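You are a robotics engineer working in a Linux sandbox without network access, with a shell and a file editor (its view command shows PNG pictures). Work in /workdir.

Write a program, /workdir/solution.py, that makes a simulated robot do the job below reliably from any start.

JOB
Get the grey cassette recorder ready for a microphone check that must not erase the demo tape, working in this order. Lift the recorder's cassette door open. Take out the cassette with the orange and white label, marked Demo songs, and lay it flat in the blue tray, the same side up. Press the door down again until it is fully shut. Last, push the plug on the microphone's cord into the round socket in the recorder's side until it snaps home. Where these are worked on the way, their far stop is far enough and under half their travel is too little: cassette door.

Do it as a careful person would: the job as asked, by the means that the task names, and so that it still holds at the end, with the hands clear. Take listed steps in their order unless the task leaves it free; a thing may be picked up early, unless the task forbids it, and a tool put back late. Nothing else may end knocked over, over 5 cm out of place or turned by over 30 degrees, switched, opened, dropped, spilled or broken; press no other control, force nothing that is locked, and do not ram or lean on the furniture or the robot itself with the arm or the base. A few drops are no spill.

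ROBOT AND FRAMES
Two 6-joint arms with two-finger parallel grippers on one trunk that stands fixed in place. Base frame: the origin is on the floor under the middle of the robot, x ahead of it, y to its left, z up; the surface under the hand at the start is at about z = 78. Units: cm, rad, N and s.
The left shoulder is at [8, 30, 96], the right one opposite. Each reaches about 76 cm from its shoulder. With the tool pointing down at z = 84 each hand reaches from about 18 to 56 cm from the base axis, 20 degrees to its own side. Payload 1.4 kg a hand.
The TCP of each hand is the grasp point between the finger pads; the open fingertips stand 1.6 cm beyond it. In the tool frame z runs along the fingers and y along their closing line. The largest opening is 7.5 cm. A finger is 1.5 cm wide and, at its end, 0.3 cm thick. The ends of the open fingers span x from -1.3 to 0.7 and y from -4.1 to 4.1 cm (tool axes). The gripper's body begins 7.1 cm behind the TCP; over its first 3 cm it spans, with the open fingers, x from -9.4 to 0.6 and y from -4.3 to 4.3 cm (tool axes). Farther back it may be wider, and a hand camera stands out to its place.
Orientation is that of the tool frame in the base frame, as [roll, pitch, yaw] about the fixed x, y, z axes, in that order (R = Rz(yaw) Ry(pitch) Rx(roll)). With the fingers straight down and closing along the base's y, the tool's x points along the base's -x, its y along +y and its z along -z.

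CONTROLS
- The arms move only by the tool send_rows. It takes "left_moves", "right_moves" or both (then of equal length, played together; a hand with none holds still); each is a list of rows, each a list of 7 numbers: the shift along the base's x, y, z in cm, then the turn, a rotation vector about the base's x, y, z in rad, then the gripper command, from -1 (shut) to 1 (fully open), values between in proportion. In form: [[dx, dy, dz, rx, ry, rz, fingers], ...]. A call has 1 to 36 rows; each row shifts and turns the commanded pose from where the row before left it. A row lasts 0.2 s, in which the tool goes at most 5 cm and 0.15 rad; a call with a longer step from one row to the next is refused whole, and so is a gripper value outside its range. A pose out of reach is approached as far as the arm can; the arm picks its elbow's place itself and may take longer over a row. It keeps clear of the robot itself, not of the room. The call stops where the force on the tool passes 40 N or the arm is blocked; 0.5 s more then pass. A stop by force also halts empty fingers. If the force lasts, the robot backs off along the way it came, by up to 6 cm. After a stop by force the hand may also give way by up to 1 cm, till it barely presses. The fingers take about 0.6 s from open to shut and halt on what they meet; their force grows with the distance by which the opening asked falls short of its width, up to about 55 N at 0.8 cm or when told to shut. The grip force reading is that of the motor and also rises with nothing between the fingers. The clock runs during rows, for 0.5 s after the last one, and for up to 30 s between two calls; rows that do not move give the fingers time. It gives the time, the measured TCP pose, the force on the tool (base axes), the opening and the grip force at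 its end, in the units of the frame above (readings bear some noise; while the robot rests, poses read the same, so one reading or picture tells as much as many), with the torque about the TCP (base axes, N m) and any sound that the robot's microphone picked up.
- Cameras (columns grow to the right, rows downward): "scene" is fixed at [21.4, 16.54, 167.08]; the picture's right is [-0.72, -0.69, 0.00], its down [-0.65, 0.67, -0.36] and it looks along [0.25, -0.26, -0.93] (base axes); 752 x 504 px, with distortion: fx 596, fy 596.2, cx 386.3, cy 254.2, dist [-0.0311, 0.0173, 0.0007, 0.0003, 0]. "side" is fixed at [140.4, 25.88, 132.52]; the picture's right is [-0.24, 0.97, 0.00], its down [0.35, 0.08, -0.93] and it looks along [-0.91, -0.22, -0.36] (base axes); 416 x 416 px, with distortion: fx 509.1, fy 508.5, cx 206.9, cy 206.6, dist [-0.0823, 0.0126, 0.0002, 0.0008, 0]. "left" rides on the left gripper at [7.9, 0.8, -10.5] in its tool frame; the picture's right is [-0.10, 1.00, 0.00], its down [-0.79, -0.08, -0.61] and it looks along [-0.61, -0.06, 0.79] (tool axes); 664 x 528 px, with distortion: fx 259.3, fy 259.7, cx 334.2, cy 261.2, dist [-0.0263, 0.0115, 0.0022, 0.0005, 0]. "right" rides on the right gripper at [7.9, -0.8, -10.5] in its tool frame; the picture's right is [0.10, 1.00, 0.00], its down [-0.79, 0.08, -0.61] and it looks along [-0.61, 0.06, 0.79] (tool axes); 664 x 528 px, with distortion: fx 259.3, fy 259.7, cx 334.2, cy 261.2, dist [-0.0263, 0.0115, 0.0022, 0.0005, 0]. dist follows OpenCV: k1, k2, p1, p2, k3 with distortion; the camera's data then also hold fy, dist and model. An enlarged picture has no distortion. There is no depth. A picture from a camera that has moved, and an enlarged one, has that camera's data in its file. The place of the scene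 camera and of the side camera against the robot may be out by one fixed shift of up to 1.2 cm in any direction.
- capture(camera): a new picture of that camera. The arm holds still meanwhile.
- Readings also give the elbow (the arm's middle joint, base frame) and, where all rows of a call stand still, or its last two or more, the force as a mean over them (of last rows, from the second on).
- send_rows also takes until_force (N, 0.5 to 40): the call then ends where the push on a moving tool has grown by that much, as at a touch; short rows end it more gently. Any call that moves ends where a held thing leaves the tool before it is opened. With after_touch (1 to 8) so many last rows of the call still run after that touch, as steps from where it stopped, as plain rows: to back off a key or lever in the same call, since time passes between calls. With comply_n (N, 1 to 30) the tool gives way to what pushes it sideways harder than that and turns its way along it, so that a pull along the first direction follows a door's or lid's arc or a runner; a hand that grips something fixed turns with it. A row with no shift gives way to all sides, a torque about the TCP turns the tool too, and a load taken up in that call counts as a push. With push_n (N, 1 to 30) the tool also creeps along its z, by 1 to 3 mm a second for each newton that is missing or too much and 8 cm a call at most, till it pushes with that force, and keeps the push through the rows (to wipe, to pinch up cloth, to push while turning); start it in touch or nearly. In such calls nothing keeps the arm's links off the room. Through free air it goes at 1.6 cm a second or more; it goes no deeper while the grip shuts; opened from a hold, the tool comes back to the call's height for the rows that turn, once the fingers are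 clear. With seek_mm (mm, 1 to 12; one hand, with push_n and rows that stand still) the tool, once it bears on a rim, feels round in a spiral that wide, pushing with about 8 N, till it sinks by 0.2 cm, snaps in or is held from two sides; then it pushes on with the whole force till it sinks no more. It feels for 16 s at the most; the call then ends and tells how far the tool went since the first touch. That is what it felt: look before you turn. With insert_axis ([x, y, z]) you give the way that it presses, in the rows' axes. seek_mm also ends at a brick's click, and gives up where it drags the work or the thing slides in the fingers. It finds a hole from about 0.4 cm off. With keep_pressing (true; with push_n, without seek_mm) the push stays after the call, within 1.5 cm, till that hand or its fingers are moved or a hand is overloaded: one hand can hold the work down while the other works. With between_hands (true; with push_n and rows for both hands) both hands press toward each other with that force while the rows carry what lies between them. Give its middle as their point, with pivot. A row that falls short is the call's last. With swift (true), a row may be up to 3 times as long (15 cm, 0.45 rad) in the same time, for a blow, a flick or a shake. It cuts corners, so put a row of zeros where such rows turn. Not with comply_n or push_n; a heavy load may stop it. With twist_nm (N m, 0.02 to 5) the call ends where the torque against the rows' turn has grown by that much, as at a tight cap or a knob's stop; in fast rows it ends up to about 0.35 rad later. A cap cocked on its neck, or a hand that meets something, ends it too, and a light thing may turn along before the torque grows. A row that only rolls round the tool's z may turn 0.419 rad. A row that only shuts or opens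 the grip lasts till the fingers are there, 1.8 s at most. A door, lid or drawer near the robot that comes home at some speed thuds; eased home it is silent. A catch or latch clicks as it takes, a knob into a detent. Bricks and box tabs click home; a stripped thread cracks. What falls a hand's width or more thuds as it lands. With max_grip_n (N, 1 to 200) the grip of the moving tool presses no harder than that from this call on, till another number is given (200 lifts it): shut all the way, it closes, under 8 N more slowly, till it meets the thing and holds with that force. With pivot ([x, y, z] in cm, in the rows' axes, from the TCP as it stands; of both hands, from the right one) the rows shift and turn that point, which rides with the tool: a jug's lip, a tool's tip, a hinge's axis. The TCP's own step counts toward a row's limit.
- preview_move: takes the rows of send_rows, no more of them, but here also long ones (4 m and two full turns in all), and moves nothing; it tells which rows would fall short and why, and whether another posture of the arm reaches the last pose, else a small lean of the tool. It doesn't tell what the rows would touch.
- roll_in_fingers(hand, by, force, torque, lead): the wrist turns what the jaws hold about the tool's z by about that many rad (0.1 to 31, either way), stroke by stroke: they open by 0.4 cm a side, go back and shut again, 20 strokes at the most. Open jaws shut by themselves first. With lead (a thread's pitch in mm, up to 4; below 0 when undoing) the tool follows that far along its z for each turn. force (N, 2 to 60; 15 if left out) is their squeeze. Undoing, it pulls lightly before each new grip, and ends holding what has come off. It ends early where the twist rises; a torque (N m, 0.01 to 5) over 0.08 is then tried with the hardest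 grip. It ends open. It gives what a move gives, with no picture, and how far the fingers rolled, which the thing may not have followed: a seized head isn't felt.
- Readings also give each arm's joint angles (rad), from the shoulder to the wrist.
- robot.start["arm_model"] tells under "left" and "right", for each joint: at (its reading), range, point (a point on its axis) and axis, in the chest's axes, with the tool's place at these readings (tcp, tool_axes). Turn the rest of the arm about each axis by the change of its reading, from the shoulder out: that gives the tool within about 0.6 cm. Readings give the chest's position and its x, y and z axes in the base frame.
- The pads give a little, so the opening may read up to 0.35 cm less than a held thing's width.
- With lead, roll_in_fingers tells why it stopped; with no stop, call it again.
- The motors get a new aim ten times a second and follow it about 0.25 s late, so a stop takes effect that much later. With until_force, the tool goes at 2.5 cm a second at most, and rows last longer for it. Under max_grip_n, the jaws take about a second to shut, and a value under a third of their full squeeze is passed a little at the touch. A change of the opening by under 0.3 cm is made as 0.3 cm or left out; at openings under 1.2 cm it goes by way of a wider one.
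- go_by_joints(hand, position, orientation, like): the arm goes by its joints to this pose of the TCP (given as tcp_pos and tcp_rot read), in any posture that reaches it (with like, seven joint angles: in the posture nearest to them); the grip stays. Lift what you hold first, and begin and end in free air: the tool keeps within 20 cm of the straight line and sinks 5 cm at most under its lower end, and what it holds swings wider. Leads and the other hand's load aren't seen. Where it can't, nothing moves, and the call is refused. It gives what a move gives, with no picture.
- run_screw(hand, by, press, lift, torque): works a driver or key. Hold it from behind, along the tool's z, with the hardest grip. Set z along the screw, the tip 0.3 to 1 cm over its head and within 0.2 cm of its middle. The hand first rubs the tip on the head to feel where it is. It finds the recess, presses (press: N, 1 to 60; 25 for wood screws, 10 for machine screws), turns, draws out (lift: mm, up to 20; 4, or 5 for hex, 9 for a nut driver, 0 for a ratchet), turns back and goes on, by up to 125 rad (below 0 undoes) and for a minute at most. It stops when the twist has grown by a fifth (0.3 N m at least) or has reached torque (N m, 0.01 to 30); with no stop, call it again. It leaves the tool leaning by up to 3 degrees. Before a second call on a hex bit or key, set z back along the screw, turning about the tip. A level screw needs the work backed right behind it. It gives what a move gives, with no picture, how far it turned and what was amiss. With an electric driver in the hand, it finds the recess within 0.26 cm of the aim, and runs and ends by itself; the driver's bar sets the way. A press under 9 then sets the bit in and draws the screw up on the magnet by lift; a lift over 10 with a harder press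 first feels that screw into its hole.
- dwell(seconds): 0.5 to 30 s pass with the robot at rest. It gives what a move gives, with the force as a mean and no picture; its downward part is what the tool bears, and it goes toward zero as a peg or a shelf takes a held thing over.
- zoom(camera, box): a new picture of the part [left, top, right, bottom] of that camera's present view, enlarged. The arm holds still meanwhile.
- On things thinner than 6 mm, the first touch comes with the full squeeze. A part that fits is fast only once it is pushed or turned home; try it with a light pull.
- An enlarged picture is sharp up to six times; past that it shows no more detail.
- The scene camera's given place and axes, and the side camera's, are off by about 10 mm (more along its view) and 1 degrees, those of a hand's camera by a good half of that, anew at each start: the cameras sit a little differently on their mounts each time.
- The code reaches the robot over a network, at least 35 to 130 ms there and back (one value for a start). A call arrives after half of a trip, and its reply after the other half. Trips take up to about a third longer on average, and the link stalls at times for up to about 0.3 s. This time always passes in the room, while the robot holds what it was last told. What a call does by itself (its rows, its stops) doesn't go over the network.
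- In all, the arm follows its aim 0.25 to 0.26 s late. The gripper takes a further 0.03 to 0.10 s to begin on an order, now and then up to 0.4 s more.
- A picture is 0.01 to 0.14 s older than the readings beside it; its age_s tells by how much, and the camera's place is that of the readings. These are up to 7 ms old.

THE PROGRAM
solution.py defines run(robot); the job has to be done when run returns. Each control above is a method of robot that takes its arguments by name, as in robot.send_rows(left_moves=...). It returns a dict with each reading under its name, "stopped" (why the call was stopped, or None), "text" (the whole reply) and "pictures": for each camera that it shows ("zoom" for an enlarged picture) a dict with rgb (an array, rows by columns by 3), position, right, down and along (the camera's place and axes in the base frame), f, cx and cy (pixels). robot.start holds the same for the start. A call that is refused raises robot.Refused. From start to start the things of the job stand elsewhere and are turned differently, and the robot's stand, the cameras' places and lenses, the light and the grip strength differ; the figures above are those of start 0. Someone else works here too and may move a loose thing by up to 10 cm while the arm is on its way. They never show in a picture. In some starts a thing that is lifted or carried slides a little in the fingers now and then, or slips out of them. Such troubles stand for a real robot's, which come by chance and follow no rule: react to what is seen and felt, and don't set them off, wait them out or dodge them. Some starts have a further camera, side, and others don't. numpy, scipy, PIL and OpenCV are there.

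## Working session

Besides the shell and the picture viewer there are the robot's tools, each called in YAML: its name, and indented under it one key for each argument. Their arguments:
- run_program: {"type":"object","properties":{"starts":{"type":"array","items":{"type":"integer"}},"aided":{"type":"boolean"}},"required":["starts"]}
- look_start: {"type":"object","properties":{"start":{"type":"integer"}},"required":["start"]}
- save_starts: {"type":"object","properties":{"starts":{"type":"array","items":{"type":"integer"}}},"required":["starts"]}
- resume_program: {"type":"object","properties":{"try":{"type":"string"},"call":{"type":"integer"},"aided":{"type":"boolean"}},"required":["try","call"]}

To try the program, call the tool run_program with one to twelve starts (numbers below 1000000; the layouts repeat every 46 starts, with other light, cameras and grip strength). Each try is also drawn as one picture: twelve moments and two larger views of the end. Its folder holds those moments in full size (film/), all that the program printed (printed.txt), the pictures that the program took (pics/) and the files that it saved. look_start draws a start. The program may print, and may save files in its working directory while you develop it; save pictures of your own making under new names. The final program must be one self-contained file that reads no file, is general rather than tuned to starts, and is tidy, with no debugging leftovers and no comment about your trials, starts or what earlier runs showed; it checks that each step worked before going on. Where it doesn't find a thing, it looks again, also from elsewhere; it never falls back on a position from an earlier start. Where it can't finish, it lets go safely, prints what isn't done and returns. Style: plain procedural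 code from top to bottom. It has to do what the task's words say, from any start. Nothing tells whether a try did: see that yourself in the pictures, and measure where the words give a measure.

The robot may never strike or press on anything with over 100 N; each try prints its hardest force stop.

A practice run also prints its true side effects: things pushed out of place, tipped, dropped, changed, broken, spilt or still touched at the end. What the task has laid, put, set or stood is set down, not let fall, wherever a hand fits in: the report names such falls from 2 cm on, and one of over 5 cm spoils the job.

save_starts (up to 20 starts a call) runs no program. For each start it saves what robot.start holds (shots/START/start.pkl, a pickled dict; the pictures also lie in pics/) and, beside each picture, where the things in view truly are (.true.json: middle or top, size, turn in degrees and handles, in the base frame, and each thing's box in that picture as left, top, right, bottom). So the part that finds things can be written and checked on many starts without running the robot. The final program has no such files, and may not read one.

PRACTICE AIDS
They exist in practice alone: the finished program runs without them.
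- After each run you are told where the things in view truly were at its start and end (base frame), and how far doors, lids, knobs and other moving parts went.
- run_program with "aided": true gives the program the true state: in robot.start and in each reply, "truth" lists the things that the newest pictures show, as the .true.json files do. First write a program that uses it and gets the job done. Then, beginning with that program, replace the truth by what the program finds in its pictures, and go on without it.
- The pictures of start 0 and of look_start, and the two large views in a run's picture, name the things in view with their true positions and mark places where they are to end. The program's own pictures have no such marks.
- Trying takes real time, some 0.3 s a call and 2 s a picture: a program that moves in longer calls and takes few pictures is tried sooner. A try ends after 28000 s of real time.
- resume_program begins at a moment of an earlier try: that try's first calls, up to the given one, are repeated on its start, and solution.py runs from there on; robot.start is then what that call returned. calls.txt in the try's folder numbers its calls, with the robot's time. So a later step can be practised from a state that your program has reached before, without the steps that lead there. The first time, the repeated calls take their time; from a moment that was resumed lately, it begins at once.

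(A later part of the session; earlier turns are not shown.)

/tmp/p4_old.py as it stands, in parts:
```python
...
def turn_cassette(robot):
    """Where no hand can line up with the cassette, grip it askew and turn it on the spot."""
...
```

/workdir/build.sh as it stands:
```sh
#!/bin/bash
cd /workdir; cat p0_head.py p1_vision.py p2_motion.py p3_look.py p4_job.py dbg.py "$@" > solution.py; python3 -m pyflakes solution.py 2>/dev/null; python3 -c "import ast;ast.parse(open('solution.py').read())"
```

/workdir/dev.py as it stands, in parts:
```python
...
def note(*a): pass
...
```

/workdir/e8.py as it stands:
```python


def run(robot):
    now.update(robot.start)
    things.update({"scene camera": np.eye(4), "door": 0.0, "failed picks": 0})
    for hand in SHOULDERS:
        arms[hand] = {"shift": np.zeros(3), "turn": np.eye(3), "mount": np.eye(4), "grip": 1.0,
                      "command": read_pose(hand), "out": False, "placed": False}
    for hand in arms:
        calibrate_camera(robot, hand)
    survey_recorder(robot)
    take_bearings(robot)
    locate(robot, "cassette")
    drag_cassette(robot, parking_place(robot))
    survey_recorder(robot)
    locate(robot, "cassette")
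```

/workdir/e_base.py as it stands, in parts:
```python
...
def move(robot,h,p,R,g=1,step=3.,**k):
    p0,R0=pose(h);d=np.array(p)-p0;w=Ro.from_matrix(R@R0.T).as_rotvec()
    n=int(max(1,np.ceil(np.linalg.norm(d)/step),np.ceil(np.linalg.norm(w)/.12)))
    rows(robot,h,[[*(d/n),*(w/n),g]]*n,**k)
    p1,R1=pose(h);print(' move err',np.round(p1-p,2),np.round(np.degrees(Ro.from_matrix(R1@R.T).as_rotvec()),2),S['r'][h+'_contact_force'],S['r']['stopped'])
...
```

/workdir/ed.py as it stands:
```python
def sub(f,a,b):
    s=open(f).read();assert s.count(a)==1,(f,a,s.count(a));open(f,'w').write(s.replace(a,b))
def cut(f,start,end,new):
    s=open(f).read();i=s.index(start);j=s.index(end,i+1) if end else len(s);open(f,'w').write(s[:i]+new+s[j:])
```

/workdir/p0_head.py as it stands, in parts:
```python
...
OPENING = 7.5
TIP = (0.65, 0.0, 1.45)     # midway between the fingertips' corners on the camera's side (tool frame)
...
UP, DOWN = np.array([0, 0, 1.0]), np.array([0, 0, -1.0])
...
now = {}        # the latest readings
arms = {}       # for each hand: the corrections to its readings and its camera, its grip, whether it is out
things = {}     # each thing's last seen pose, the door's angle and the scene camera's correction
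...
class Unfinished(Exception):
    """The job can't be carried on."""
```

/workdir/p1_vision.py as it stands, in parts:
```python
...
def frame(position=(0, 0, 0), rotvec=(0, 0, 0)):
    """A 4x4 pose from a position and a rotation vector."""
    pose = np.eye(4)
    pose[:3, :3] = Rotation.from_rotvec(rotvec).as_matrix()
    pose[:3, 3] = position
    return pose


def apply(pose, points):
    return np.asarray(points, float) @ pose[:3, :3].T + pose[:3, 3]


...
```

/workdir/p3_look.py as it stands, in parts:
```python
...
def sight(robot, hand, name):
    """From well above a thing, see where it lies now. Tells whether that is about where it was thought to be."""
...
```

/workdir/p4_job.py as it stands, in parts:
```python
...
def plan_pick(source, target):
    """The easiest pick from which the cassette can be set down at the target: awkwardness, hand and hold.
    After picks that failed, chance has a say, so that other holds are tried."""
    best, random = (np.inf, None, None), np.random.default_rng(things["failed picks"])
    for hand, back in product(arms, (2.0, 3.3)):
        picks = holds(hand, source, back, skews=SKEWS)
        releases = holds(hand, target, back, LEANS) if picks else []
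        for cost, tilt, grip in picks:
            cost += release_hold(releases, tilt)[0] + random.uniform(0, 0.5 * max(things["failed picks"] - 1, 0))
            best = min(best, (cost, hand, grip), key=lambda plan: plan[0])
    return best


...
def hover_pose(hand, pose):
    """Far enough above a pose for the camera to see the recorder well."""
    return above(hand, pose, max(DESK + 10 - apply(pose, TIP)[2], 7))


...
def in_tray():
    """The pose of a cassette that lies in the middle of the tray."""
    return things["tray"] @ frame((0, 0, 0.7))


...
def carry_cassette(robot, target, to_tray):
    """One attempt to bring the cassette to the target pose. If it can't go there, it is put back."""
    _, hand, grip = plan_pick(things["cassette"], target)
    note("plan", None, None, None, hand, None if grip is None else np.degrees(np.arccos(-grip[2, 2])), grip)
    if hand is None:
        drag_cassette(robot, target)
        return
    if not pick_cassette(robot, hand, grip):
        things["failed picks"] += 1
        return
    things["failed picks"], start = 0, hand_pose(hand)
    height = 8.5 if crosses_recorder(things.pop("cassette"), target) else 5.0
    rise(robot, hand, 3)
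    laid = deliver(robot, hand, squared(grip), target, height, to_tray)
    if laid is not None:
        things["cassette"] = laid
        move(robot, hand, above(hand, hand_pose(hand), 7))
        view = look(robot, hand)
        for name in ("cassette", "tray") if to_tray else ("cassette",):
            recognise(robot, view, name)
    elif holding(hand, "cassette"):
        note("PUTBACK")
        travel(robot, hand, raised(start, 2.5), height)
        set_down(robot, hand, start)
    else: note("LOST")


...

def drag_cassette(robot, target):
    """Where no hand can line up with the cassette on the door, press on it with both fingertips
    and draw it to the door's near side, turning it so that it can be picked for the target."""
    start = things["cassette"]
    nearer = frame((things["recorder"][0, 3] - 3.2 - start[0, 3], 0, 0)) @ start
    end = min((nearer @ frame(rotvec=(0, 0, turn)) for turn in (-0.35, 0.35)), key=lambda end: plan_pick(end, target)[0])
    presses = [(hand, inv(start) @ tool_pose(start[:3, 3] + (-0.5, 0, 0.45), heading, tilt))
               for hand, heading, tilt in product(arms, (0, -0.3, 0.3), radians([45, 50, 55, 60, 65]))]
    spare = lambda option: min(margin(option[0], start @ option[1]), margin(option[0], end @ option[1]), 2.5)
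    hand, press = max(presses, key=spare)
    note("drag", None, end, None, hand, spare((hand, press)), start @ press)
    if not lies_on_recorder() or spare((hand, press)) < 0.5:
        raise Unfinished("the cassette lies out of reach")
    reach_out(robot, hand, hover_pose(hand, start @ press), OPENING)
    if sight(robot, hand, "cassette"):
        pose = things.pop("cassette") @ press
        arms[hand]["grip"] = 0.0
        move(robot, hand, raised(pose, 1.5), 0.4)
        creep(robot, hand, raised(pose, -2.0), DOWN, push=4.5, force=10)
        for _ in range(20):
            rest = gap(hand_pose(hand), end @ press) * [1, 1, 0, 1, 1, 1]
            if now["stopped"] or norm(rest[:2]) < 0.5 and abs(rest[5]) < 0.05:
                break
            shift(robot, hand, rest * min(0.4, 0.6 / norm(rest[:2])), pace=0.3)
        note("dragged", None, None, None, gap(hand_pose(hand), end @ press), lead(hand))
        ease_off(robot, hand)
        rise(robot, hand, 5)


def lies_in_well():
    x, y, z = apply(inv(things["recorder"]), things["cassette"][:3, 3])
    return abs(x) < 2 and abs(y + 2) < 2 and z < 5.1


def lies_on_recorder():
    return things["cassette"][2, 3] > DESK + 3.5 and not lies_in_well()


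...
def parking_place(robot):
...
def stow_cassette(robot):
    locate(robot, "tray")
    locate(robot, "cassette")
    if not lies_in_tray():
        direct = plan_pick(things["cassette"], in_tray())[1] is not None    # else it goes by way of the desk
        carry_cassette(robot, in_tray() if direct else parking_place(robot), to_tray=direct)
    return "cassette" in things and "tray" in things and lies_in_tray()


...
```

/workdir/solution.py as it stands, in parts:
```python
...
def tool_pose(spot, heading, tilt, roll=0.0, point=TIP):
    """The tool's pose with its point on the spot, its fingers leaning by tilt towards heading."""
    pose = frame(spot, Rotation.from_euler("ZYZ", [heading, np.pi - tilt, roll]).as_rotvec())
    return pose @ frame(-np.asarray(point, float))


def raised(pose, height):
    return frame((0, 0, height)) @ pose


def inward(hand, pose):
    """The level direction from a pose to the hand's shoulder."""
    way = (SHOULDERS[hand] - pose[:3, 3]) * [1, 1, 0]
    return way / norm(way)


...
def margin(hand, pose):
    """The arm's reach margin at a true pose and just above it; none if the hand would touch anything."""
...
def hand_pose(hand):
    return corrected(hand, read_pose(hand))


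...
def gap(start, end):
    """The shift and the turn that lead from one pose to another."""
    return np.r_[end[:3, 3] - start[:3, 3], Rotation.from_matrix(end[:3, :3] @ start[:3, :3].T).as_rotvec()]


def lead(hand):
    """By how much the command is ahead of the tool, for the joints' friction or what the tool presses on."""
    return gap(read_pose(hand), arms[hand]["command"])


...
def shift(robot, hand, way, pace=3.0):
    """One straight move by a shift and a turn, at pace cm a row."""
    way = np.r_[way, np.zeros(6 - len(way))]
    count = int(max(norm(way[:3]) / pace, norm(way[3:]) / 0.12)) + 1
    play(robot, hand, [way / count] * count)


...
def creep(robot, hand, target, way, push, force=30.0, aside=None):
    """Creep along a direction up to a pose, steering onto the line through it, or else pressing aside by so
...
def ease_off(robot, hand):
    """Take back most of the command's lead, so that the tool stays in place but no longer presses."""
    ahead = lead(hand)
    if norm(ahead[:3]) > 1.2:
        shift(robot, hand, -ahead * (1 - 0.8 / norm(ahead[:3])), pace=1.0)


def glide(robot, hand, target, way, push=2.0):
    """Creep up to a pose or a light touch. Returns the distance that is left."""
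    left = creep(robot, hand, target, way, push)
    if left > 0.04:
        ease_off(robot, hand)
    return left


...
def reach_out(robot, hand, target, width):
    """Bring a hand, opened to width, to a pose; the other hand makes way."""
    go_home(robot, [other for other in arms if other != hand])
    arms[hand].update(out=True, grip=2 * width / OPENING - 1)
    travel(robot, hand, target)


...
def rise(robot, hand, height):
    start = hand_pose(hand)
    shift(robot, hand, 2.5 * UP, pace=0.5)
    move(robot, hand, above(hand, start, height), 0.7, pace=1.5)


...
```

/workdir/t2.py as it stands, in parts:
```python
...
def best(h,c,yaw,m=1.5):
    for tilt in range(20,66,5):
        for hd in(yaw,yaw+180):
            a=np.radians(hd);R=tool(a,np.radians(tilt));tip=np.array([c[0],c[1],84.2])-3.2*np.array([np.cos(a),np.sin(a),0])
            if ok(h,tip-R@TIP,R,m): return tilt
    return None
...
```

run_program:
  starts: [23,24]

```text
start 23: the program ran to its end; ended at 74 s after 58 calls; force stops 0; side effects: none; picture: runs/054_start23/film.png
truly, at the start (base frame, cm): cassette door middle [69.0, 2.6, 83.8], turned to -0.0 degrees (shut 0.0, open 100.0); cassette tape middle [67.3, 3.0, 84.5], turned -80.0 degrees; blue battery tray middle [54.6, -24.9, 78.7], turned 111.0 degrees; microphone plug middle [52.2, 5.1, 78.6], turned -100.0 degrees; recorder microphone socket middle [61.5, 2.0, 80.4], turned -90.0 degrees; microphone cord middle [50.6, 24.4, 79.0]; microphone middle [63.6, 47.8, 79.9], turned 145.0 degrees; recorder record button middle [63.9, -5.6, 83.2], slid to -0.0 (shut 0.0, open 0.3); metronome catch middle [73.4, 43.4, 81.5], slid to 1.59 (shut 0.0, open 1.6); recorder play button middle [67.3, -5.6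, 83.2], slid to -0.0 (shut 0.0, open 0.3); tempo weight middle [75.4, 41.7, 92.2], slid to 4.0 (shut 0.0, open 8.5); usb stick middle [75.6, -37.5, 78.4], turned 90.0 degrees; recorder mains cord middle [75.9, 19.1, 81.5]; metronome pendulum middle [75.3, 44.8, 82.1], turned to 16.8 degrees (shut -36.0, open 36.0); usb stick middle [75.6, -41.0, 78.4], turned 90.0 degrees; cassette recorder middle [69.0, 5.0, 80.5], turned 0.0 degrees
truly, at the end (base frame, cm): cassette door middle [69.0, 2.6, 83.8], turned to -0.0 degrees (shut 0.0, open 100.0); cassette tape middle [67.3, 3.0, 84.5], turned -80.0 degrees; blue battery tray middle [54.6, -24.9, 78.7], turned 111.0 degrees; microphone plug middle [52.2, 5.1, 78.6], turned -100.0 degrees; recorder microphone socket middle [61.5, 2.0, 80.4], turned -90.0 degrees; microphone cord middle [50.6, 24.4, 79.0]; microphone middle [63.6, 47.8, 79.9], turned 145.0 degrees; recorder record button middle [63.9, -5.6, 83.2], slid to -0.0 (shut 0.0, open 0.3); tempo weight middle [75.4, 41.7, 92.2], slid to 4.0 (shut 0.0, open 8.5); metronome catch middle [73.4, 43.4, 81.5], slid to 1.59 (shut 0.0, open 1.6); recorder play button middle [67.3, -5.6, 83.2], slid to -0.0 (shut 0.0, open 0.3); metronome pendulum middle [75.3, 44.8, 82.1], turned to 16.8 degrees (shut -36.0, open 36.0); usb stick middle [75.6, -37.5, 78.4], turned 90.0 degrees; usb stick middle [75.6, -41.0, 78.4], turned 90.0 degrees; recorder rewind button middle [70.7, -5.6, 83.2], slid to -0.0 (shut 0.0, open 0.3); rechargeable battery middle [79.0, -32.0, 78.7], turned -180.0 degrees
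truly, parts that move: cassette door turns from 0 (shut) to 100 (open) degrees: -0 at the start, -0 to -0 on the way, -0 at the end; recorder record button slides from 0 (shut) to 3 (open) mm: -0 at the start, -0 to -0 on the way, -0 at the end; metronome catch slides from 0 (shut) to 16 (open) mm: 15.9 at the start, 15.9 to 15.9 on the way, 15.9 at the end; recorder play button slides from 0 (shut) to 3 (open) mm: -0 at the start, -0 to -0 on the way, -0 at the end; tempo weight slides from 0 (shut) to 85 (open) mm: 40 at the start, 40 to 40 on the way, 40 at the end; metronome pendulum turns from -36 (shut) to 36 (open) degrees: 16.8 at the start, 16.8 to 16.8 on the way, 16.8 at the end; recorder rewind button slides from 0 (shut) to 3 (open) mm: -0 at the start, -0 to -0 on the way, -0 at the end; recorder volume knob turns from 0 (shut) to 270 (open) degrees: 135 at the start, 135 to 135 on the way, 135 at the end

start 24: the program ran to its end; ended at 81 s after 69 calls; force stops 0; side effects: none; picture: runs/054_start24/film.png
truly, at the start (base frame, cm): cassette door middle [59.0, 12.6, 83.8], turned to -0.0 degrees (shut 0.0, open 100.0); cassette tape middle [61.8, 12.8, 84.5], turned -88.0 degrees; blue battery tray middle [53.2, -20.6, 78.7], turned 117.0 degrees; microphone plug middle [42.2, 15.1, 78.6], turned -100.0 degrees; recorder microphone socket middle [51.5, 12.0, 80.4], turned -90.0 degrees; microphone cord middle [40.6, 34.4, 79.0]; cassette recorder middle [59.0, 15.0, 80.5], turned 0.0 degrees; recorder mains cord middle [65.9, 29.1, 81.5]; usb stick middle [65.6, -31.0, 78.4], turned 90.0 degrees; usb stick middle [65.6, -27.5, 78.4], turned 90.0 degrees; recorder record button middle [53.9, 4.4, 83.2], slid to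 -0.0 (shut 0.0, open 0.3); recorder play button middle [57.3, 4.4, 83.2], slid to -0.0 (shut 0.0, open 0.3); rechargeable battery middle [69.0, -22.0, 78.7], turned -180.0 degrees; rechargeable battery middle [69.0, -18.0, 78.7], turned -180.0 degrees; recorder rewind button middle [60.7, 4.4, 83.2], slid to -0.0 (shut 0.0, open 0.3); tempo weight middle [65.4, 51.7, 92.2], slid to 4.0 (shut 0.0, open 8.5)
truly, at the end (base frame, cm): cassette door middle [59.0, 12.6, 83.8], turned to -0.0 degrees (shut 0.0, open 100.0); cassette tape middle [61.8, 12.8, 84.5], turned -88.0 degrees; blue battery tray middle [53.2, -20.6, 78.7], turned 117.0 degrees; microphone plug middle [42.2, 15.1, 78.6], turned -100.0 degrees; recorder microphone socket middle [51.5, 12.0, 80.4], turned -90.0 degrees; microphone cord middle [40.6, 34.4, 79.0]; cassette recorder middle [59.0, 15.0, 80.5], turned 0.0 degrees; usb stick middle [65.6, -31.0, 78.4], turned 90.0 degrees; recorder mains cord middle [65.9, 29.1, 81.5]; usb stick middle [65.6, -27.5, 78.4], turned 90.0 degrees; microphone middle [53.6, 57.8, 79.9], turned 145.0 degrees; tempo weight middle [65.4, 51.7, 92.2], slid to 4.0 (shut 0.0, open 8.5); recorder record button middle [53.9, 4.4, 83.2], slid to -0.0 (shut 0.0, open 0.3); metronome catch middle [63.4, 53.4, 81.5], slid to 1.59 (shut 0.0, open 1.6); recorder play button middle [57.3, 4.4, 83.2], slid to -0.0 (shut 0.0, open 0.3); metronome pendulum middle [65.3, 54.8, 82.1], turned to 16.8 degrees (shut -36.0, open 36.0)
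truly, parts that move: cassette door turns from 0 (shut) to 100 (open) degrees: -0 at the start, -0 to -0 on the way, -0 at the end; recorder record button slides from 0 (shut) to 3 (open) mm: -0 at the start, -0 to -0 on the way, -0 at the end; recorder play button slides from 0 (shut) to 3 (open) mm: -0 at the start, -0 to -0 on the way, -0 at the end; recorder rewind button slides from 0 (shut) to 3 (open) mm: -0 at the start, -0 to -0 on the way, -0 at the end; tempo weight slides from 0 (shut) to 85 (open) mm: 40 at the start, 40 to 40 on the way, 40 at the end; recorder volume knob turns from 0 (shut) to 270 (open) degrees: 135 at the start, 135 to 135 on the way, 135 at the end; recorder stop button slides from 0 (shut) to 3 (open) mm: -0 at the start, -0 to -0 on the way, -0 at the end; metronome catch slides from 0 (shut) to 16 (open) mm: 15.9 at the start, 15.9 to 15.9 on the way, 15.9 at the end
```

```bash
cd /workdir && python3 lg.py 054_start23 6:20 -t -f | cut -c1-330;python3 lg.py 054_start24 6:20 -t -f | cut -c1-330; python3 lg.py 053_start24 0:5 -t -f; ls runs/053_start24/film runs/054_start24/film
```

```text
6 t24.6 drag  [64.92 -0.81 84.52] y-60.4 left 2.50 [64.83 -0.81 86.17] y-180.0 l:7.49[-1.0, -0.3, 0.4] r:7.49[2.3, -0.1, -0.3] 
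7 t30.9 look left [68.06  1.3  78.17] y0.9 0.59 [-0.09 -0.05 -0.22] [ 0.1 -0.5 -1. ] l:7.49[-9.2, 6.0, -0.8] r:7.49[2.6, 0.2, 0.7] 
8 t30.9 cassette left [66.4  -0.8  84.48] y-80.7 0.82 l:7.49[-9.2, 6.0, -0.8] r:7.49[2.6, 0.2, 0.7] 
9 t53.4 creep  [-0.22  0.1  -1.86] [ 0.5  1.  -0.1] [-2.31  1.13 -5.55] [ 4.   8.3 -0.4] drag_cassette/run 39/2 30/-1 13/2 -10/2 35/2 20/2 26/3 -1/3 2/2 2/3 0/3 4/3 2/3 2/4 0/3 3/4 -2/4 3/4 1/5 6/6 -1/5 4/5 0/6 l:3.79[-1.6, -0.1, 6.0] r:7.49[2.6, -0.1, 0.2] 
10 t57.6 dragged  [-0.18 -0.23  0.25] [ 0.6 -0.4  2.1] [-2.26  0.6  -5.47] [ 3.1  8.2 -1.5] l:3.79[-8.1, 6.7, 6.5] r:7.49[2.6, 1.4, -0.2] 
11 t66.3 recorder scene [68.08  1.16 78.04] y-0.2 0.73 l:3.79[-6.8, -2.0, -1.6] r:7.49[1.7, 0.3, -0.2] 
12 t66.3 cassette scene [66.35 -0.84 84.47] y-80.5 0.88 l:3.79[-6.8, -2.0, -1.6] r:7.49[1.7, 0.3, -0.2] 
6 t23.9 drag  [58.33 12.63 84.53] y-67.6 left 2.50 [63.18 12.63 86.47] y180.0 l:7.50[3.8, -0.1, 0.3] r:7.50[0.6, -0.5, 1.0] 
7 t29.2 look left [61.32 14.76 78.27] y0.1 0.64 [ 0.19  0.03 -0.28] [ 0.2 -0.  -0.3] l:7.50[-9.1, 5.4, -0.9] r:7.50[0.1, 0.5, 1.4] 
8 t29.2 cassette left [64.33 12.68 84.5 ] y-88.2 0.87 l:7.50[-9.1, 5.4, -0.9] r:7.50[0.1, 0.5, 1.4] 
9 t51.3 creep  [-0.25  0.04 -1.69] [ 0.3  1.  -0.2] [-3.44  0.83 -5.72] [ 2.5 10.4 -0.7] drag_cassette/run 21/1 49/3 14/2 30/2 32/2 21/2 3/3 -2/2 3/4 2/4 3/3 0/2 5/3 0/4 6/4 -1/5 3/5 -1/6 6/6 -1/5 3/6 5/8 0/8 l:3.81[-1.9, 0.9, 7.6] r:7.50[-0.2, 0.4, 0.9] 
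10 t65.5 dragged  [-0.17 -0.    1.4 ] [ 0.6 -0.1  0. ] [-4.25  1.12 -4.69] [ 3.6 11.2 -1.5] l:3.81[5.3, -0.5, 8.0] r:7.50[-0.4, 0.4, -0.9] 
11 t73.8 recorder scene [61.53 14.84 78.02] y-0.2 0.65 l:3.81[-0.4, -0.7, 0.0] r:7.50[-0.8, 0.3, 1.1] 
12 t73.8 cassette scene [64.26 12.62 84.51] y-87.7 0.87 l:3.81[-0.4, -0.7, 0.0] r:7.50[-0.8, 0.3, 1.1] 
0 t49.1 creep  [-0.15  0.07 -1.62] [ 0.2  1.1 -0.2] [-3.63  1.09 -5.6 ] [ 2.8 10.7 -0.6] run/<module> 12/-0 -8/2 26/2 35/2 28/2 14/2 42/2 6/2 0/3 4/2 3/4 0/3 -3/3 5/4 -3/4 5/4 2/6 -1/4 8/4 1/6 1/6 1/7 4/7 3/8 l:3.81[-1.3, -0.1, 7.6] r:7.50[0.4, 0.8, 1.0] 
runs/053_start24/film:
00_25s.png
01_31s.png
02_31s.png
03_36s.png
04_42s.png
05_48s.png
06_48s.png
07_54s.png
08_60s.png
09_64s.png
10_64s.png
11_64s.png

runs/054_start24/film:
00_0s.png
01_8s.png
02_16s.png
03_24s.png
04_26s.png
05_38s.png
06_43s.png
07_55s.png
08_61s.png
09_74s.png
10_74s.png
11_81s.png
```

```bash
cd /workdir && python3 - <<'E'
import cv2,numpy as np
ims=[cv2.imread(f'runs/053_start24/film/{n}.png') for n in ('05_48s','07_54s','08_60s')]+[cv2.imread(f'runs/054_start24/film/{n}.png') for n in ('06_43s','07_55s','08_61s')]
print(ims[0].shape)
cv2.imwrite('v/d.png',np.vstack([np.hstack(ims[:3]),np.hstack(ims[3:])]))
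E
cat runs/053_start24/calls.txt | tail -12
```

```text
(400, 640, 3)
46 52.4 s send_rows
47 54.1 s send_rows
48 55.5 s send_rows
49 56.3 s send_rows
50 57.1 s send_rows
51 57.9 s send_rows
52 58.6 s send_rows
53 59.5 s send_rows
54 60.3 s send_rows
55 61.1 s send_rows
56 63.9 s send_rows
57 64.0 s capture
```

View /workdir/v/d.png

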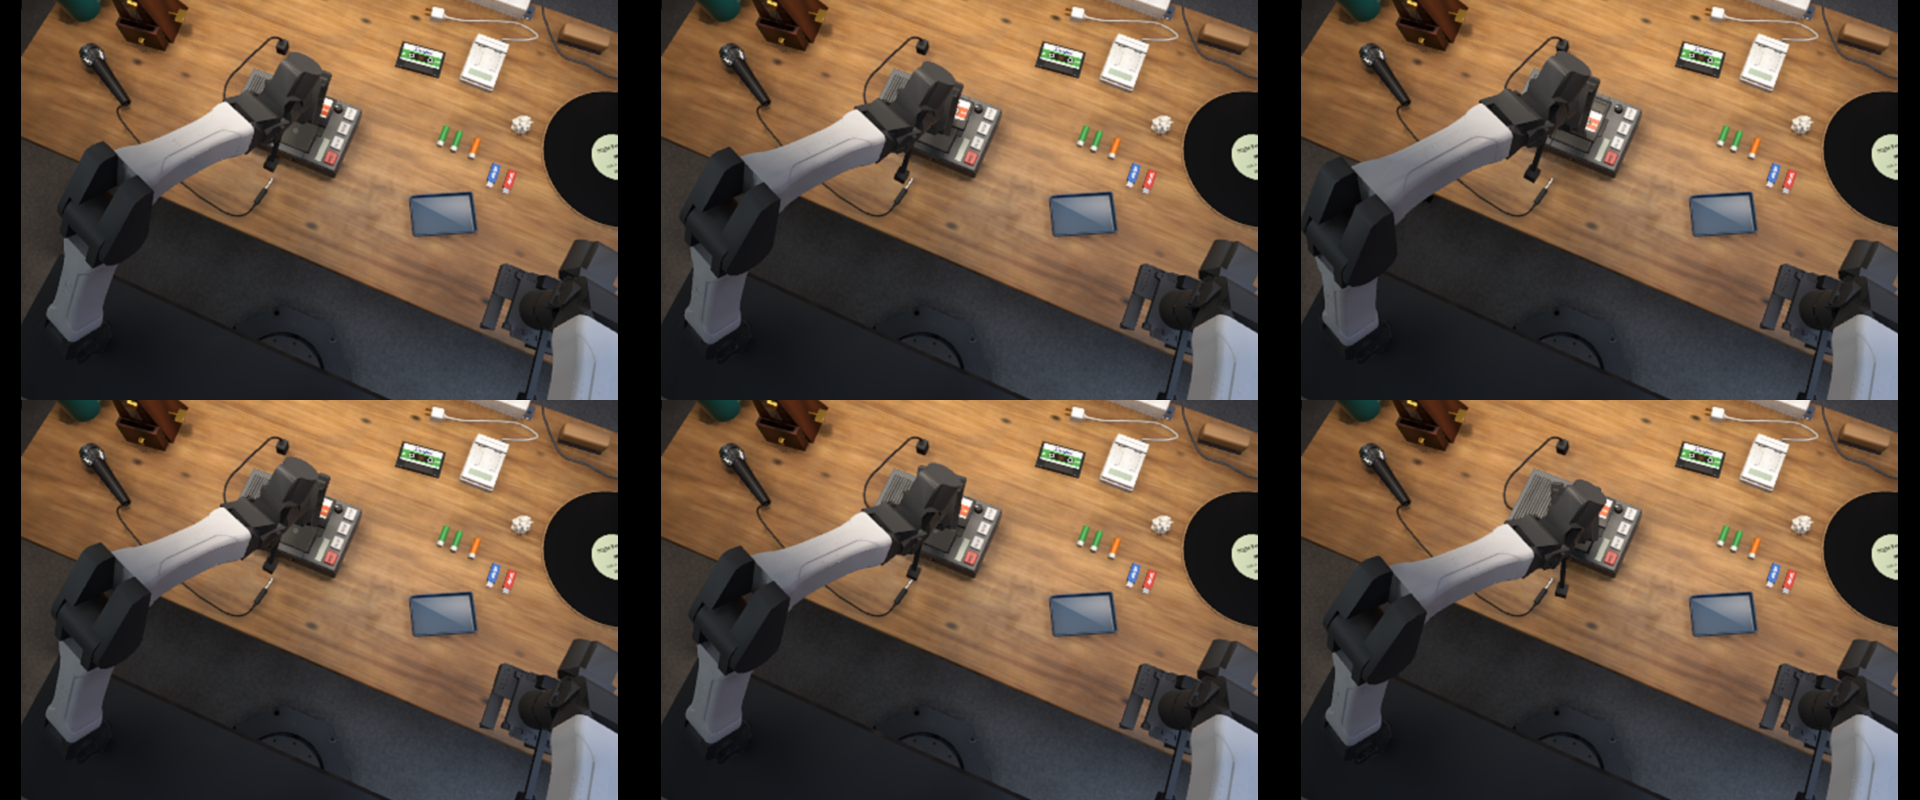

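```bash
cd /workdir && python3 - <<'E'
from ed import *
cut('p4_job.py','def drag_cassette','def lies_in_well','''def turn_cassette(robot):
    """Where no hand can line up with the cassette on the door, turn it by a push on its end,
    at the corner that faces the robot and the keys: so it also moves away from the knob."""
    corner = min(product((-5.9, 5.9), (-2.3, 2.3), [0]), key=lambda spot: apply(things["cassette"], spot).sum())
    spot, options = apply(things["cassette"], corner), []
    for hand, tilt in product(arms, radians([45, 50, 55, 60, 65])):
        back = inward(hand, frame(spot))
        options.append((hand, tool_pose(spot, np.arctan2(-back[1], -back[0]), tilt)))
    hand, pose = max(options, key=lambda option: min(margin(*option), 4.0))
    note("turn", None, pose, None, hand, margin(hand, pose))
    if not lies_on_recorder() or margin(hand, pose) < 0.5:
        raise Unfinished("the cassette lies out of reach")
    beside = inv(things["cassette"]) @ pose
    reach_out(robot, hand, hover_pose(hand, pose), OPENING)
    if sight(robot, hand, "cassette"):
        cassette = things.pop("cassette")
        pose, way = cassette @ beside, -np.sign(corner[0]) * cassette[:3, 0]
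        arms[hand]["grip"] = -1.0
        move(robot, hand, raised(pose, 2.0), 0.4)
        if glide(robot, hand, pose, DOWN) < 0.3:
            glide(robot, hand, frame(4.5 * way) @ pose, way)
        rise(robot, hand, 5)


''')
sub('p4_job.py','        drag_cassette(robot, target)\n','        turn_cassette(robot)\n')
sub('p4_job.py','''    """The easiest pick from which the cassette can be set down at the target: awkwardness, hand and hold.
''','''    """The hand and hold of the easiest pick from which the cassette can be set down at the target.
''')
sub('p4_job.py','''key=lambda plan: plan[0])
    return best
''','''key=lambda plan: plan[0])
    return best[1:]
''')
sub('p4_job.py','''    _, hand, grip = plan_pick(things["cassette"], target)
''','''    hand, grip = plan_pick(things["cassette"], target)
''')
sub('p4_job.py','plan_pick(things["cassette"], in_tray())[1] is not None ','plan_pick(things["cassette"], in_tray())[0] is not None ')
sub('e8.py','drag_cassette(robot, parking_place(robot))','turn_cassette(robot)')
E
./build.sh e8.py
```

```text
(no output)
```

run_program:
  starts: [23,24]

```text
start 23: the program ran to its end; ended at 74 s after 59 calls; force stops 0; side effects: none; picture: runs/055_start23/film.png
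truly, at the start (base frame, cm): cassette door middle [69.0, 2.6, 83.8], turned to -0.0 degrees (shut 0.0, open 100.0); cassette tape middle [67.3, 3.0, 84.5], turned -80.0 degrees; blue battery tray middle [54.6, -24.9, 78.7], turned 111.0 degrees; microphone plug middle [52.2, 5.1, 78.6], turned -100.0 degrees; recorder microphone socket middle [61.5, 2.0, 80.4], turned -90.0 degrees; microphone cord middle [50.6, 24.4, 79.0]; microphone middle [63.6, 47.8, 79.9], turned 145.0 degrees; recorder record button middle [63.9, -5.6, 83.2], slid to -0.0 (shut 0.0, open 0.3); metronome catch middle [73.4, 43.4, 81.5], slid to 1.59 (shut 0.0, open 1.6); recorder play button middle [67.3, -5.6, 83.2], slid to -0.0 (shut 0.0, open 0.3); tempo weight middle [75.4, 41.7, 92.2], slid to 4.0 (shut 0.0, open 8.5); usb stick middle [75.6, -37.5, 78.4], turned 90.0 degrees; recorder mains cord middle [75.9, 19.1, 81.5]; metronome pendulum middle [75.3, 44.8, 82.1], turned to 16.8 degrees (shut -36.0, open 36.0); usb stick middle [75.6, -41.0, 78.4], turned 90.0 degrees; cassette recorder middle [69.0, 5.0, 80.5], turned 0.0 degrees
truly, at the end (base frame, cm): cassette door middle [69.0, 2.6, 83.8], turned to -0.0 degrees (shut 0.0, open 100.0); cassette tape middle [66.7, 7.6, 84.4], turned -91.0 degrees; blue battery tray middle [54.6, -24.9, 78.7], turned 111.0 degrees; microphone plug middle [52.2, 5.1, 78.6], turned -100.0 degrees; recorder microphone socket middle [61.5, 2.0, 80.4], turned -90.0 degrees; microphone cord middle [50.6, 24.4, 79.0]; microphone middle [63.6, 47.8, 79.9], turned 145.0 degrees; recorder record button middle [63.9, -5.6, 83.2], slid to -0.0 (shut 0.0, open 0.3); tempo weight middle [75.4, 41.7, 92.2], slid to 4.0 (shut 0.0, open 8.5); metronome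 catch middle [73.4, 43.4, 81.5], slid to 1.59 (shut 0.0, open 1.6); recorder play button middle [67.3, -5.6, 83.2], slid to -0.0 (shut 0.0, open 0.3); metronome pendulum middle [75.3, 44.8, 82.1], turned to 16.8 degrees (shut -36.0, open 36.0); usb stick middle [75.6, -37.5, 78.4], turned 90.0 degrees; usb stick middle [75.6, -41.0, 78.4], turned 90.0 degrees; recorder rewind button middle [70.7, -5.6, 83.2], slid to -0.0 (shut 0.0, open 0.3); rechargeable battery middle [79.0, -32.0, 78.7], turned -180.0 degrees
truly, parts that move: cassette door turns from 0 (shut) to 100 (open) degrees: -0 at the start, -0 to -0 on the way, -0 at the end; recorder record button slides from 0 (shut) to 3 (open) mm: -0 at the start, -0 to -0 on the way, -0 at the end; metronome catch slides from 0 (shut) to 16 (open) mm: 15.9 at the start, 15.9 to 15.9 on the way, 15.9 at the end; recorder play button slides from 0 (shut) to 3 (open) mm: -0 at the start, -0 to -0 on the way, -0 at the end; tempo weight slides from 0 (shut) to 85 (open) mm: 40 at the start, 40 to 40 on the way, 40 at the end; metronome pendulum turns from -36 (shut) to 36 (open) degrees: 16.8 at the start, 16.8 to 16.8 on the way, 16.8 at the end; recorder rewind button slides from 0 (shut) to 3 (open) mm: -0 at the start, -0 to -0 on the way, -0 at the end; recorder volume knob turns from 0 (shut) to 270 (open) degrees: 135 at the start, 135 to 135 on the way, 135 at the end

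start 24: the program ran to its end; ended at 66 s after 58 calls; force stops 0; side effects: none; picture: runs/055_start24/film.png
truly, at the start (base frame, cm): cassette door middle [59.0, 12.6, 83.8], turned to -0.0 degrees (shut 0.0, open 100.0); cassette tape middle [61.8, 12.8, 84.5], turned -88.0 degrees; blue battery tray middle [53.2, -20.6, 78.7], turned 117.0 degrees; microphone plug middle [42.2, 15.1, 78.6], turned -100.0 degrees; recorder microphone socket middle [51.5, 12.0, 80.4], turned -90.0 degrees; microphone cord middle [40.6, 34.4, 79.0]; cassette recorder middle [59.0, 15.0, 80.5], turned 0.0 degrees; recorder mains cord middle [65.9, 29.1, 81.5]; usb stick middle [65.6, -31.0, 78.4], turned 90.0 degrees; usb stick middle [65.6, -27.5, 78.4], turned 90.0 degrees; recorder record button middle [53.9, 4.4, 83.2], slid to -0.0 (shut 0.0, open 0.3); recorder play button middle [57.3, 4.4, 83.2], slid to -0.0 (shut 0.0, open 0.3); rechargeable battery middle [69.0, -22.0, 78.7], turned -180.0 degrees; rechargeable battery middle [69.0, -18.0, 78.7], turned -180.0 degrees; recorder rewind button middle [60.7, 4.4, 83.2], slid to -0.0 (shut 0.0, open 0.3); tempo weight middle [65.4, 51.7, 92.2], slid to 4.0 (shut 0.0, open 8.5)
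truly, at the end (base frame, cm): cassette door middle [59.0, 12.6, 83.8], turned to -0.0 degrees (shut 0.0, open 100.0); cassette tape middle [62.8, 15.9, 84.5], turned -102.0 degrees; blue battery tray middle [53.2, -20.6, 78.7], turned 117.0 degrees; microphone plug middle [42.2, 15.1, 78.6], turned -100.0 degrees; recorder microphone socket middle [51.5, 12.0, 80.4], turned -90.0 degrees; microphone cord middle [40.6, 34.4, 79.0]; cassette recorder middle [59.0, 15.0, 80.5], turned 0.0 degrees; recorder mains cord middle [65.9, 29.1, 81.5]; usb stick middle [65.6, -31.0, 78.4], turned 90.0 degrees; usb stick middle [65.6, -27.5, 78.4], turned 90.0 degrees; microphone middle [53.6, 57.8, 79.9], turned 145.0 degrees; tempo weight middle [65.4, 51.7, 92.2], slid to 4.0 (shut 0.0, open 8.5); recorder record button middle [53.9, 4.4, 83.2], slid to -0.0 (shut 0.0, open 0.3); metronome catch middle [63.4, 53.4, 81.5], slid to 1.59 (shut 0.0, open 1.6); recorder play button middle [57.3, 4.4, 83.2], slid to -0.0 (shut 0.0, open 0.3); metronome pendulum middle [65.3, 54.8, 82.1], turned to 16.8 degrees (shut -36.0, open 36.0)
truly, parts that move: cassette door turns from 0 (shut) to 100 (open) degrees: -0 at the start, -0 to -0 on the way, -0 at the end; recorder record button slides from 0 (shut) to 3 (open) mm: -0 at the start, -0 to -0 on the way, -0 at the end; recorder play button slides from 0 (shut) to 3 (open) mm: -0 at the start, -0 to -0 on the way, -0 at the end; recorder rewind button slides from 0 (shut) to 3 (open) mm: -0 at the start, -0 to -0 on the way, -0 at the end; tempo weight slides from 0 (shut) to 85 (open) mm: 40 at the start, 40 to 40 on the way, 40 at the end; recorder volume knob turns from 0 (shut) to 270 (open) degrees: 135 at the start, 135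 to 135 on the way, 135 at the end; recorder stop button slides from 0 (shut) to 3 (open) mm: -0 at the start, -0 to -0 on the way, -0 at the end; metronome catch slides from 0 (shut) to 16 (open) mm: 15.9 at the start, 15.9 to 15.9 on the way, 15.9 at the end
```

```bash
cd /workdir && python3 - <<'E'
from ed import *
cut('p4_job.py','def turn_cassette','def lies_in_well','''def drag_cassette(robot):
    """Where no hand can line up with the cassette on the door, press on it and draw it to the door's near side."""
    start = things["cassette"]
    presses = [(hand, tool_pose(start[:3, 3] + 0.45 * UP, 0, tilt)) for tilt in radians([45, 55, 65]) for hand in arms]
    hand, pose = max(presses, key=lambda option: min(margin(*option), 2.0))
    note("drag", None, pose, None, hand, margin(hand, pose))
    if not lies_on_recorder() or margin(hand, pose) < 0.5:
        raise Unfinished("the cassette lies out of reach")
    reach_out(robot, hand, hover_pose(hand, pose), OPENING)
    if sight(robot, hand, "cassette"):
        pose[:3, 3] += gap(start, things.pop("cassette"))[:3]
        arms[hand]["grip"] = 0.0
        move(robot, hand, raised(pose, 1.5), 0.4)
        creep(robot, hand, raised(pose, -2.0), DOWN, push=4.5, force=10)
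        for _ in range(10):
            if now["stopped"] or apply(inv(things["recorder"]) @ hand_pose(hand), TIP)[0] < -3.3:
                break
            shift(robot, hand, (-0.8, 0, 0), pace=0.2)
        note("dragged", None, None, None, gap(hand_pose(hand), pose), lead(hand))
        ease_off(robot, hand)
        rise(robot, hand, 5)


''')
sub('p4_job.py','        turn_cassette(robot)\n','        drag_cassette(robot)\n')
sub('e8.py','turn_cassette(robot)','drag_cassette(robot)')
E
./build.sh e8.py
```

```text
(no output)
```

run_program:
  starts: [23,24]

```text
start 23: the program ran to its end; ended at 76 s after 58 calls; force stops 0; side effects: none; picture: runs/056_start23/film.png
truly, at the start (base frame, cm): cassette door middle [69.0, 2.6, 83.8], turned to -0.0 degrees (shut 0.0, open 100.0); cassette tape middle [67.3, 3.0, 84.5], turned -80.0 degrees; blue battery tray middle [54.6, -24.9, 78.7], turned 111.0 degrees; microphone plug middle [52.2, 5.1, 78.6], turned -100.0 degrees; recorder microphone socket middle [61.5, 2.0, 80.4], turned -90.0 degrees; microphone cord middle [50.6, 24.4, 79.0]; microphone middle [63.6, 47.8, 79.9], turned 145.0 degrees; recorder record button middle [63.9, -5.6, 83.2], slid to -0.0 (shut 0.0, open 0.3); metronome catch middle [73.4, 43.4, 81.5], slid to 1.59 (shut 0.0, open 1.6); recorder play button middle [67.3, -5.6, 83.2], slid to -0.0 (shut 0.0, open 0.3); tempo weight middle [75.4, 41.7, 92.2], slid to 4.0 (shut 0.0, open 8.5); usb stick middle [75.6, -37.5, 78.4], turned 90.0 degrees; recorder mains cord middle [75.9, 19.1, 81.5]; metronome pendulum middle [75.3, 44.8, 82.1], turned to 16.8 degrees (shut -36.0, open 36.0); usb stick middle [75.6, -41.0, 78.4], turned 90.0 degrees; cassette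 recorder middle [69.0, 5.0, 80.5], turned 0.0 degrees
truly, at the end (base frame, cm): cassette door middle [69.0, 2.6, 83.8], turned to -0.0 degrees (shut 0.0, open 100.0); cassette tape middle [67.3, 3.0, 84.5], turned -80.0 degrees; blue battery tray middle [54.6, -24.9, 78.7], turned 111.0 degrees; microphone plug middle [52.2, 5.1, 78.6], turned -100.0 degrees; recorder microphone socket middle [61.5, 2.0, 80.4], turned -90.0 degrees; microphone cord middle [50.6, 24.4, 79.0]; microphone middle [63.6, 47.8, 79.9], turned 145.0 degrees; recorder record button middle [63.9, -5.6, 83.2], slid to -0.0 (shut 0.0, open 0.3); tempo weight middle [75.4, 41.7, 92.2], slid to 4.0 (shut 0.0, open 8.5); metronome catch middle [73.4, 43.4, 81.5], slid to 1.59 (shut 0.0, open 1.6); recorder play button middle [67.3, -5.6, 83.2], slid to -0.0 (shut 0.0, open 0.3); metronome pendulum middle [75.3, 44.8, 82.1], turned to 16.8 degrees (shut -36.0, open 36.0); usb stick middle [75.6, -37.5, 78.4], turned 90.0 degrees; usb stick middle [75.6, -41.0, 78.4], turned 90.0 degrees; recorder rewind button middle [70.7, -5.6, 83.2], slid to -0.0 (shut 0.0, open 0.3); rechargeable battery middle [79.0, -32.0, 78.7], turned -180.0 degrees
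truly, parts that move: cassette door turns from 0 (shut) to 100 (open) degrees: -0 at the start, -0 to -0 on the way, -0 at the end; recorder record button slides from 0 (shut) to 3 (open) mm: -0 at the start, -0 to -0 on the way, -0 at the end; metronome catch slides from 0 (shut) to 16 (open) mm: 15.9 at the start, 15.9 to 15.9 on the way, 15.9 at the end; recorder play button slides from 0 (shut) to 3 (open) mm: -0 at the start, -0 to -0 on the way, -0 at the end; tempo weight slides from 0 (shut) to 85 (open) mm: 40 at the start, 40 to 40 on the way, 40 at the end; metronome pendulum turns from -36 (shut) to 36 (open) degrees: 16.8 at the start, 16.8 to 16.8 on the way, 16.8 at the end; recorder rewind button slides from 0 (shut) to 3 (open) mm: -0 at the start, -0 to -0 on the way, -0 at the end; recorder volume knob turns from 0 (shut) to 270 (open) degrees: 135 at the start, 135 to 135 on the way, 135 at the end

start 24: the program ran to its end; ended at 81 s after 65 calls; force stops 0; side effects: none; picture: runs/056_start24/film.png
truly, at the start (base frame, cm): cassette door middle [59.0, 12.6, 83.8], turned to -0.0 degrees (shut 0.0, open 100.0); cassette tape middle [61.8, 12.8, 84.5], turned -88.0 degrees; blue battery tray middle [53.2, -20.6, 78.7], turned 117.0 degrees; microphone plug middle [42.2, 15.1, 78.6], turned -100.0 degrees; recorder microphone socket middle [51.5, 12.0, 80.4], turned -90.0 degrees; microphone cord middle [40.6, 34.4, 79.0]; cassette recorder middle [59.0, 15.0, 80.5], turned 0.0 degrees; recorder mains cord middle [65.9, 29.1, 81.5]; usb stick middle [65.6, -31.0, 78.4], turned 90.0 degrees; usb stick middle [65.6, -27.5, 78.4], turned 90.0 degrees; recorder record button middle [53.9, 4.4, 83.2], slid to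 -0.0 (shut 0.0, open 0.3); recorder play button middle [57.3, 4.4, 83.2], slid to -0.0 (shut 0.0, open 0.3); rechargeable battery middle [69.0, -22.0, 78.7], turned -180.0 degrees; rechargeable battery middle [69.0, -18.0, 78.7], turned -180.0 degrees; recorder rewind button middle [60.7, 4.4, 83.2], slid to -0.0 (shut 0.0, open 0.3); tempo weight middle [65.4, 51.7, 92.2], slid to 4.0 (shut 0.0, open 8.5)
truly, at the end (base frame, cm): cassette door middle [59.0, 12.6, 83.8], turned to -0.0 degrees (shut 0.0, open 100.0); cassette tape middle [61.9, 12.8, 84.5], turned -88.0 degrees; blue battery tray middle [53.2, -20.6, 78.7], turned 117.0 degrees; microphone plug middle [42.2, 15.1, 78.6], turned -100.0 degrees; recorder microphone socket middle [51.5, 12.0, 80.4], turned -90.0 degrees; microphone cord middle [40.6, 34.4, 79.0]; cassette recorder middle [59.0, 15.0, 80.5], turned 0.0 degrees; usb stick middle [65.6, -31.0, 78.4], turned 90.0 degrees; recorder mains cord middle [65.9, 29.1, 81.5]; usb stick middle [65.6, -27.5, 78.4], turned 90.0 degrees; microphone middle [53.6, 57.8, 79.9], turned 145.0 degrees; tempo weight middle [65.4, 51.7, 92.2], slid to 4.0 (shut 0.0, open 8.5); recorder record button middle [53.9, 4.4, 83.2], slid to -0.0 (shut 0.0, open 0.3); metronome catch middle [63.4, 53.4, 81.5], slid to 1.59 (shut 0.0, open 1.6); recorder play button middle [57.3, 4.4, 83.2], slid to -0.0 (shut 0.0, open 0.3); metronome pendulum middle [65.3, 54.8, 82.1], turned to 16.8 degrees (shut -36.0, open 36.0)
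truly, parts that move: cassette door turns from 0 (shut) to 100 (open) degrees: -0 at the start, -0 to -0 on the way, -0 at the end; recorder record button slides from 0 (shut) to 3 (open) mm: -0 at the start, -0 to -0 on the way, -0 at the end; recorder play button slides from 0 (shut) to 3 (open) mm: -0 at the start, -0 to -0 on the way, -0 at the end; recorder rewind button slides from 0 (shut) to 3 (open) mm: -0 at the start, -0 to -0 on the way, -0 at the end; tempo weight slides from 0 (shut) to 85 (open) mm: 40 at the start, 40 to 40 on the way, 40 at the end; recorder volume knob turns from 0 (shut) to 270 (open) degrees: 135 at the start, 135 to 135 on the way, 135 at the end; recorder stop button slides from 0 (shut) to 3 (open) mm: -0 at the start, -0 to -0 on the way, -0 at the end; metronome catch slides from 0 (shut) to 16 (open) mm: 15.9 at the start, 15.9 to 15.9 on the way, 15.9 at the end
```

```bash
cd /workdir && python3 - <<'E'
from ed import *
sub('p4_job.py','''    presses = [(hand, tool_pose(start[:3, 3] + 0.45 * UP, 0, tilt)) for tilt in radians([45, 55, 65]) for hand in arms]
''','''    spot = frame(start[:3, 3] + 0.45 * UP, (-0.14, 0, 0))
    presses = [(hand, spot @ tool_pose((0, 0, 0), 0, tilt, 0, np.add(TIP, (0, -OPENING / 2, 0))))
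               for tilt in radians([45, 55, 65]) for hand in arms]
''')
sub('p4_job.py','''        arms[hand]["grip"] = 0.0
        move(robot, hand, raised(pose, 1.5), 0.4)
        creep(robot, hand, raised(pose, -2.0), DOWN, push=4.5, force=10)''','''        move(robot, hand, raised(pose, 1.5), 0.4)
        creep(robot, hand, raised(pose, -2.0), DOWN, push=3.0, force=10)''')
E
./build.sh e8.py
```

```text
(no output)
```

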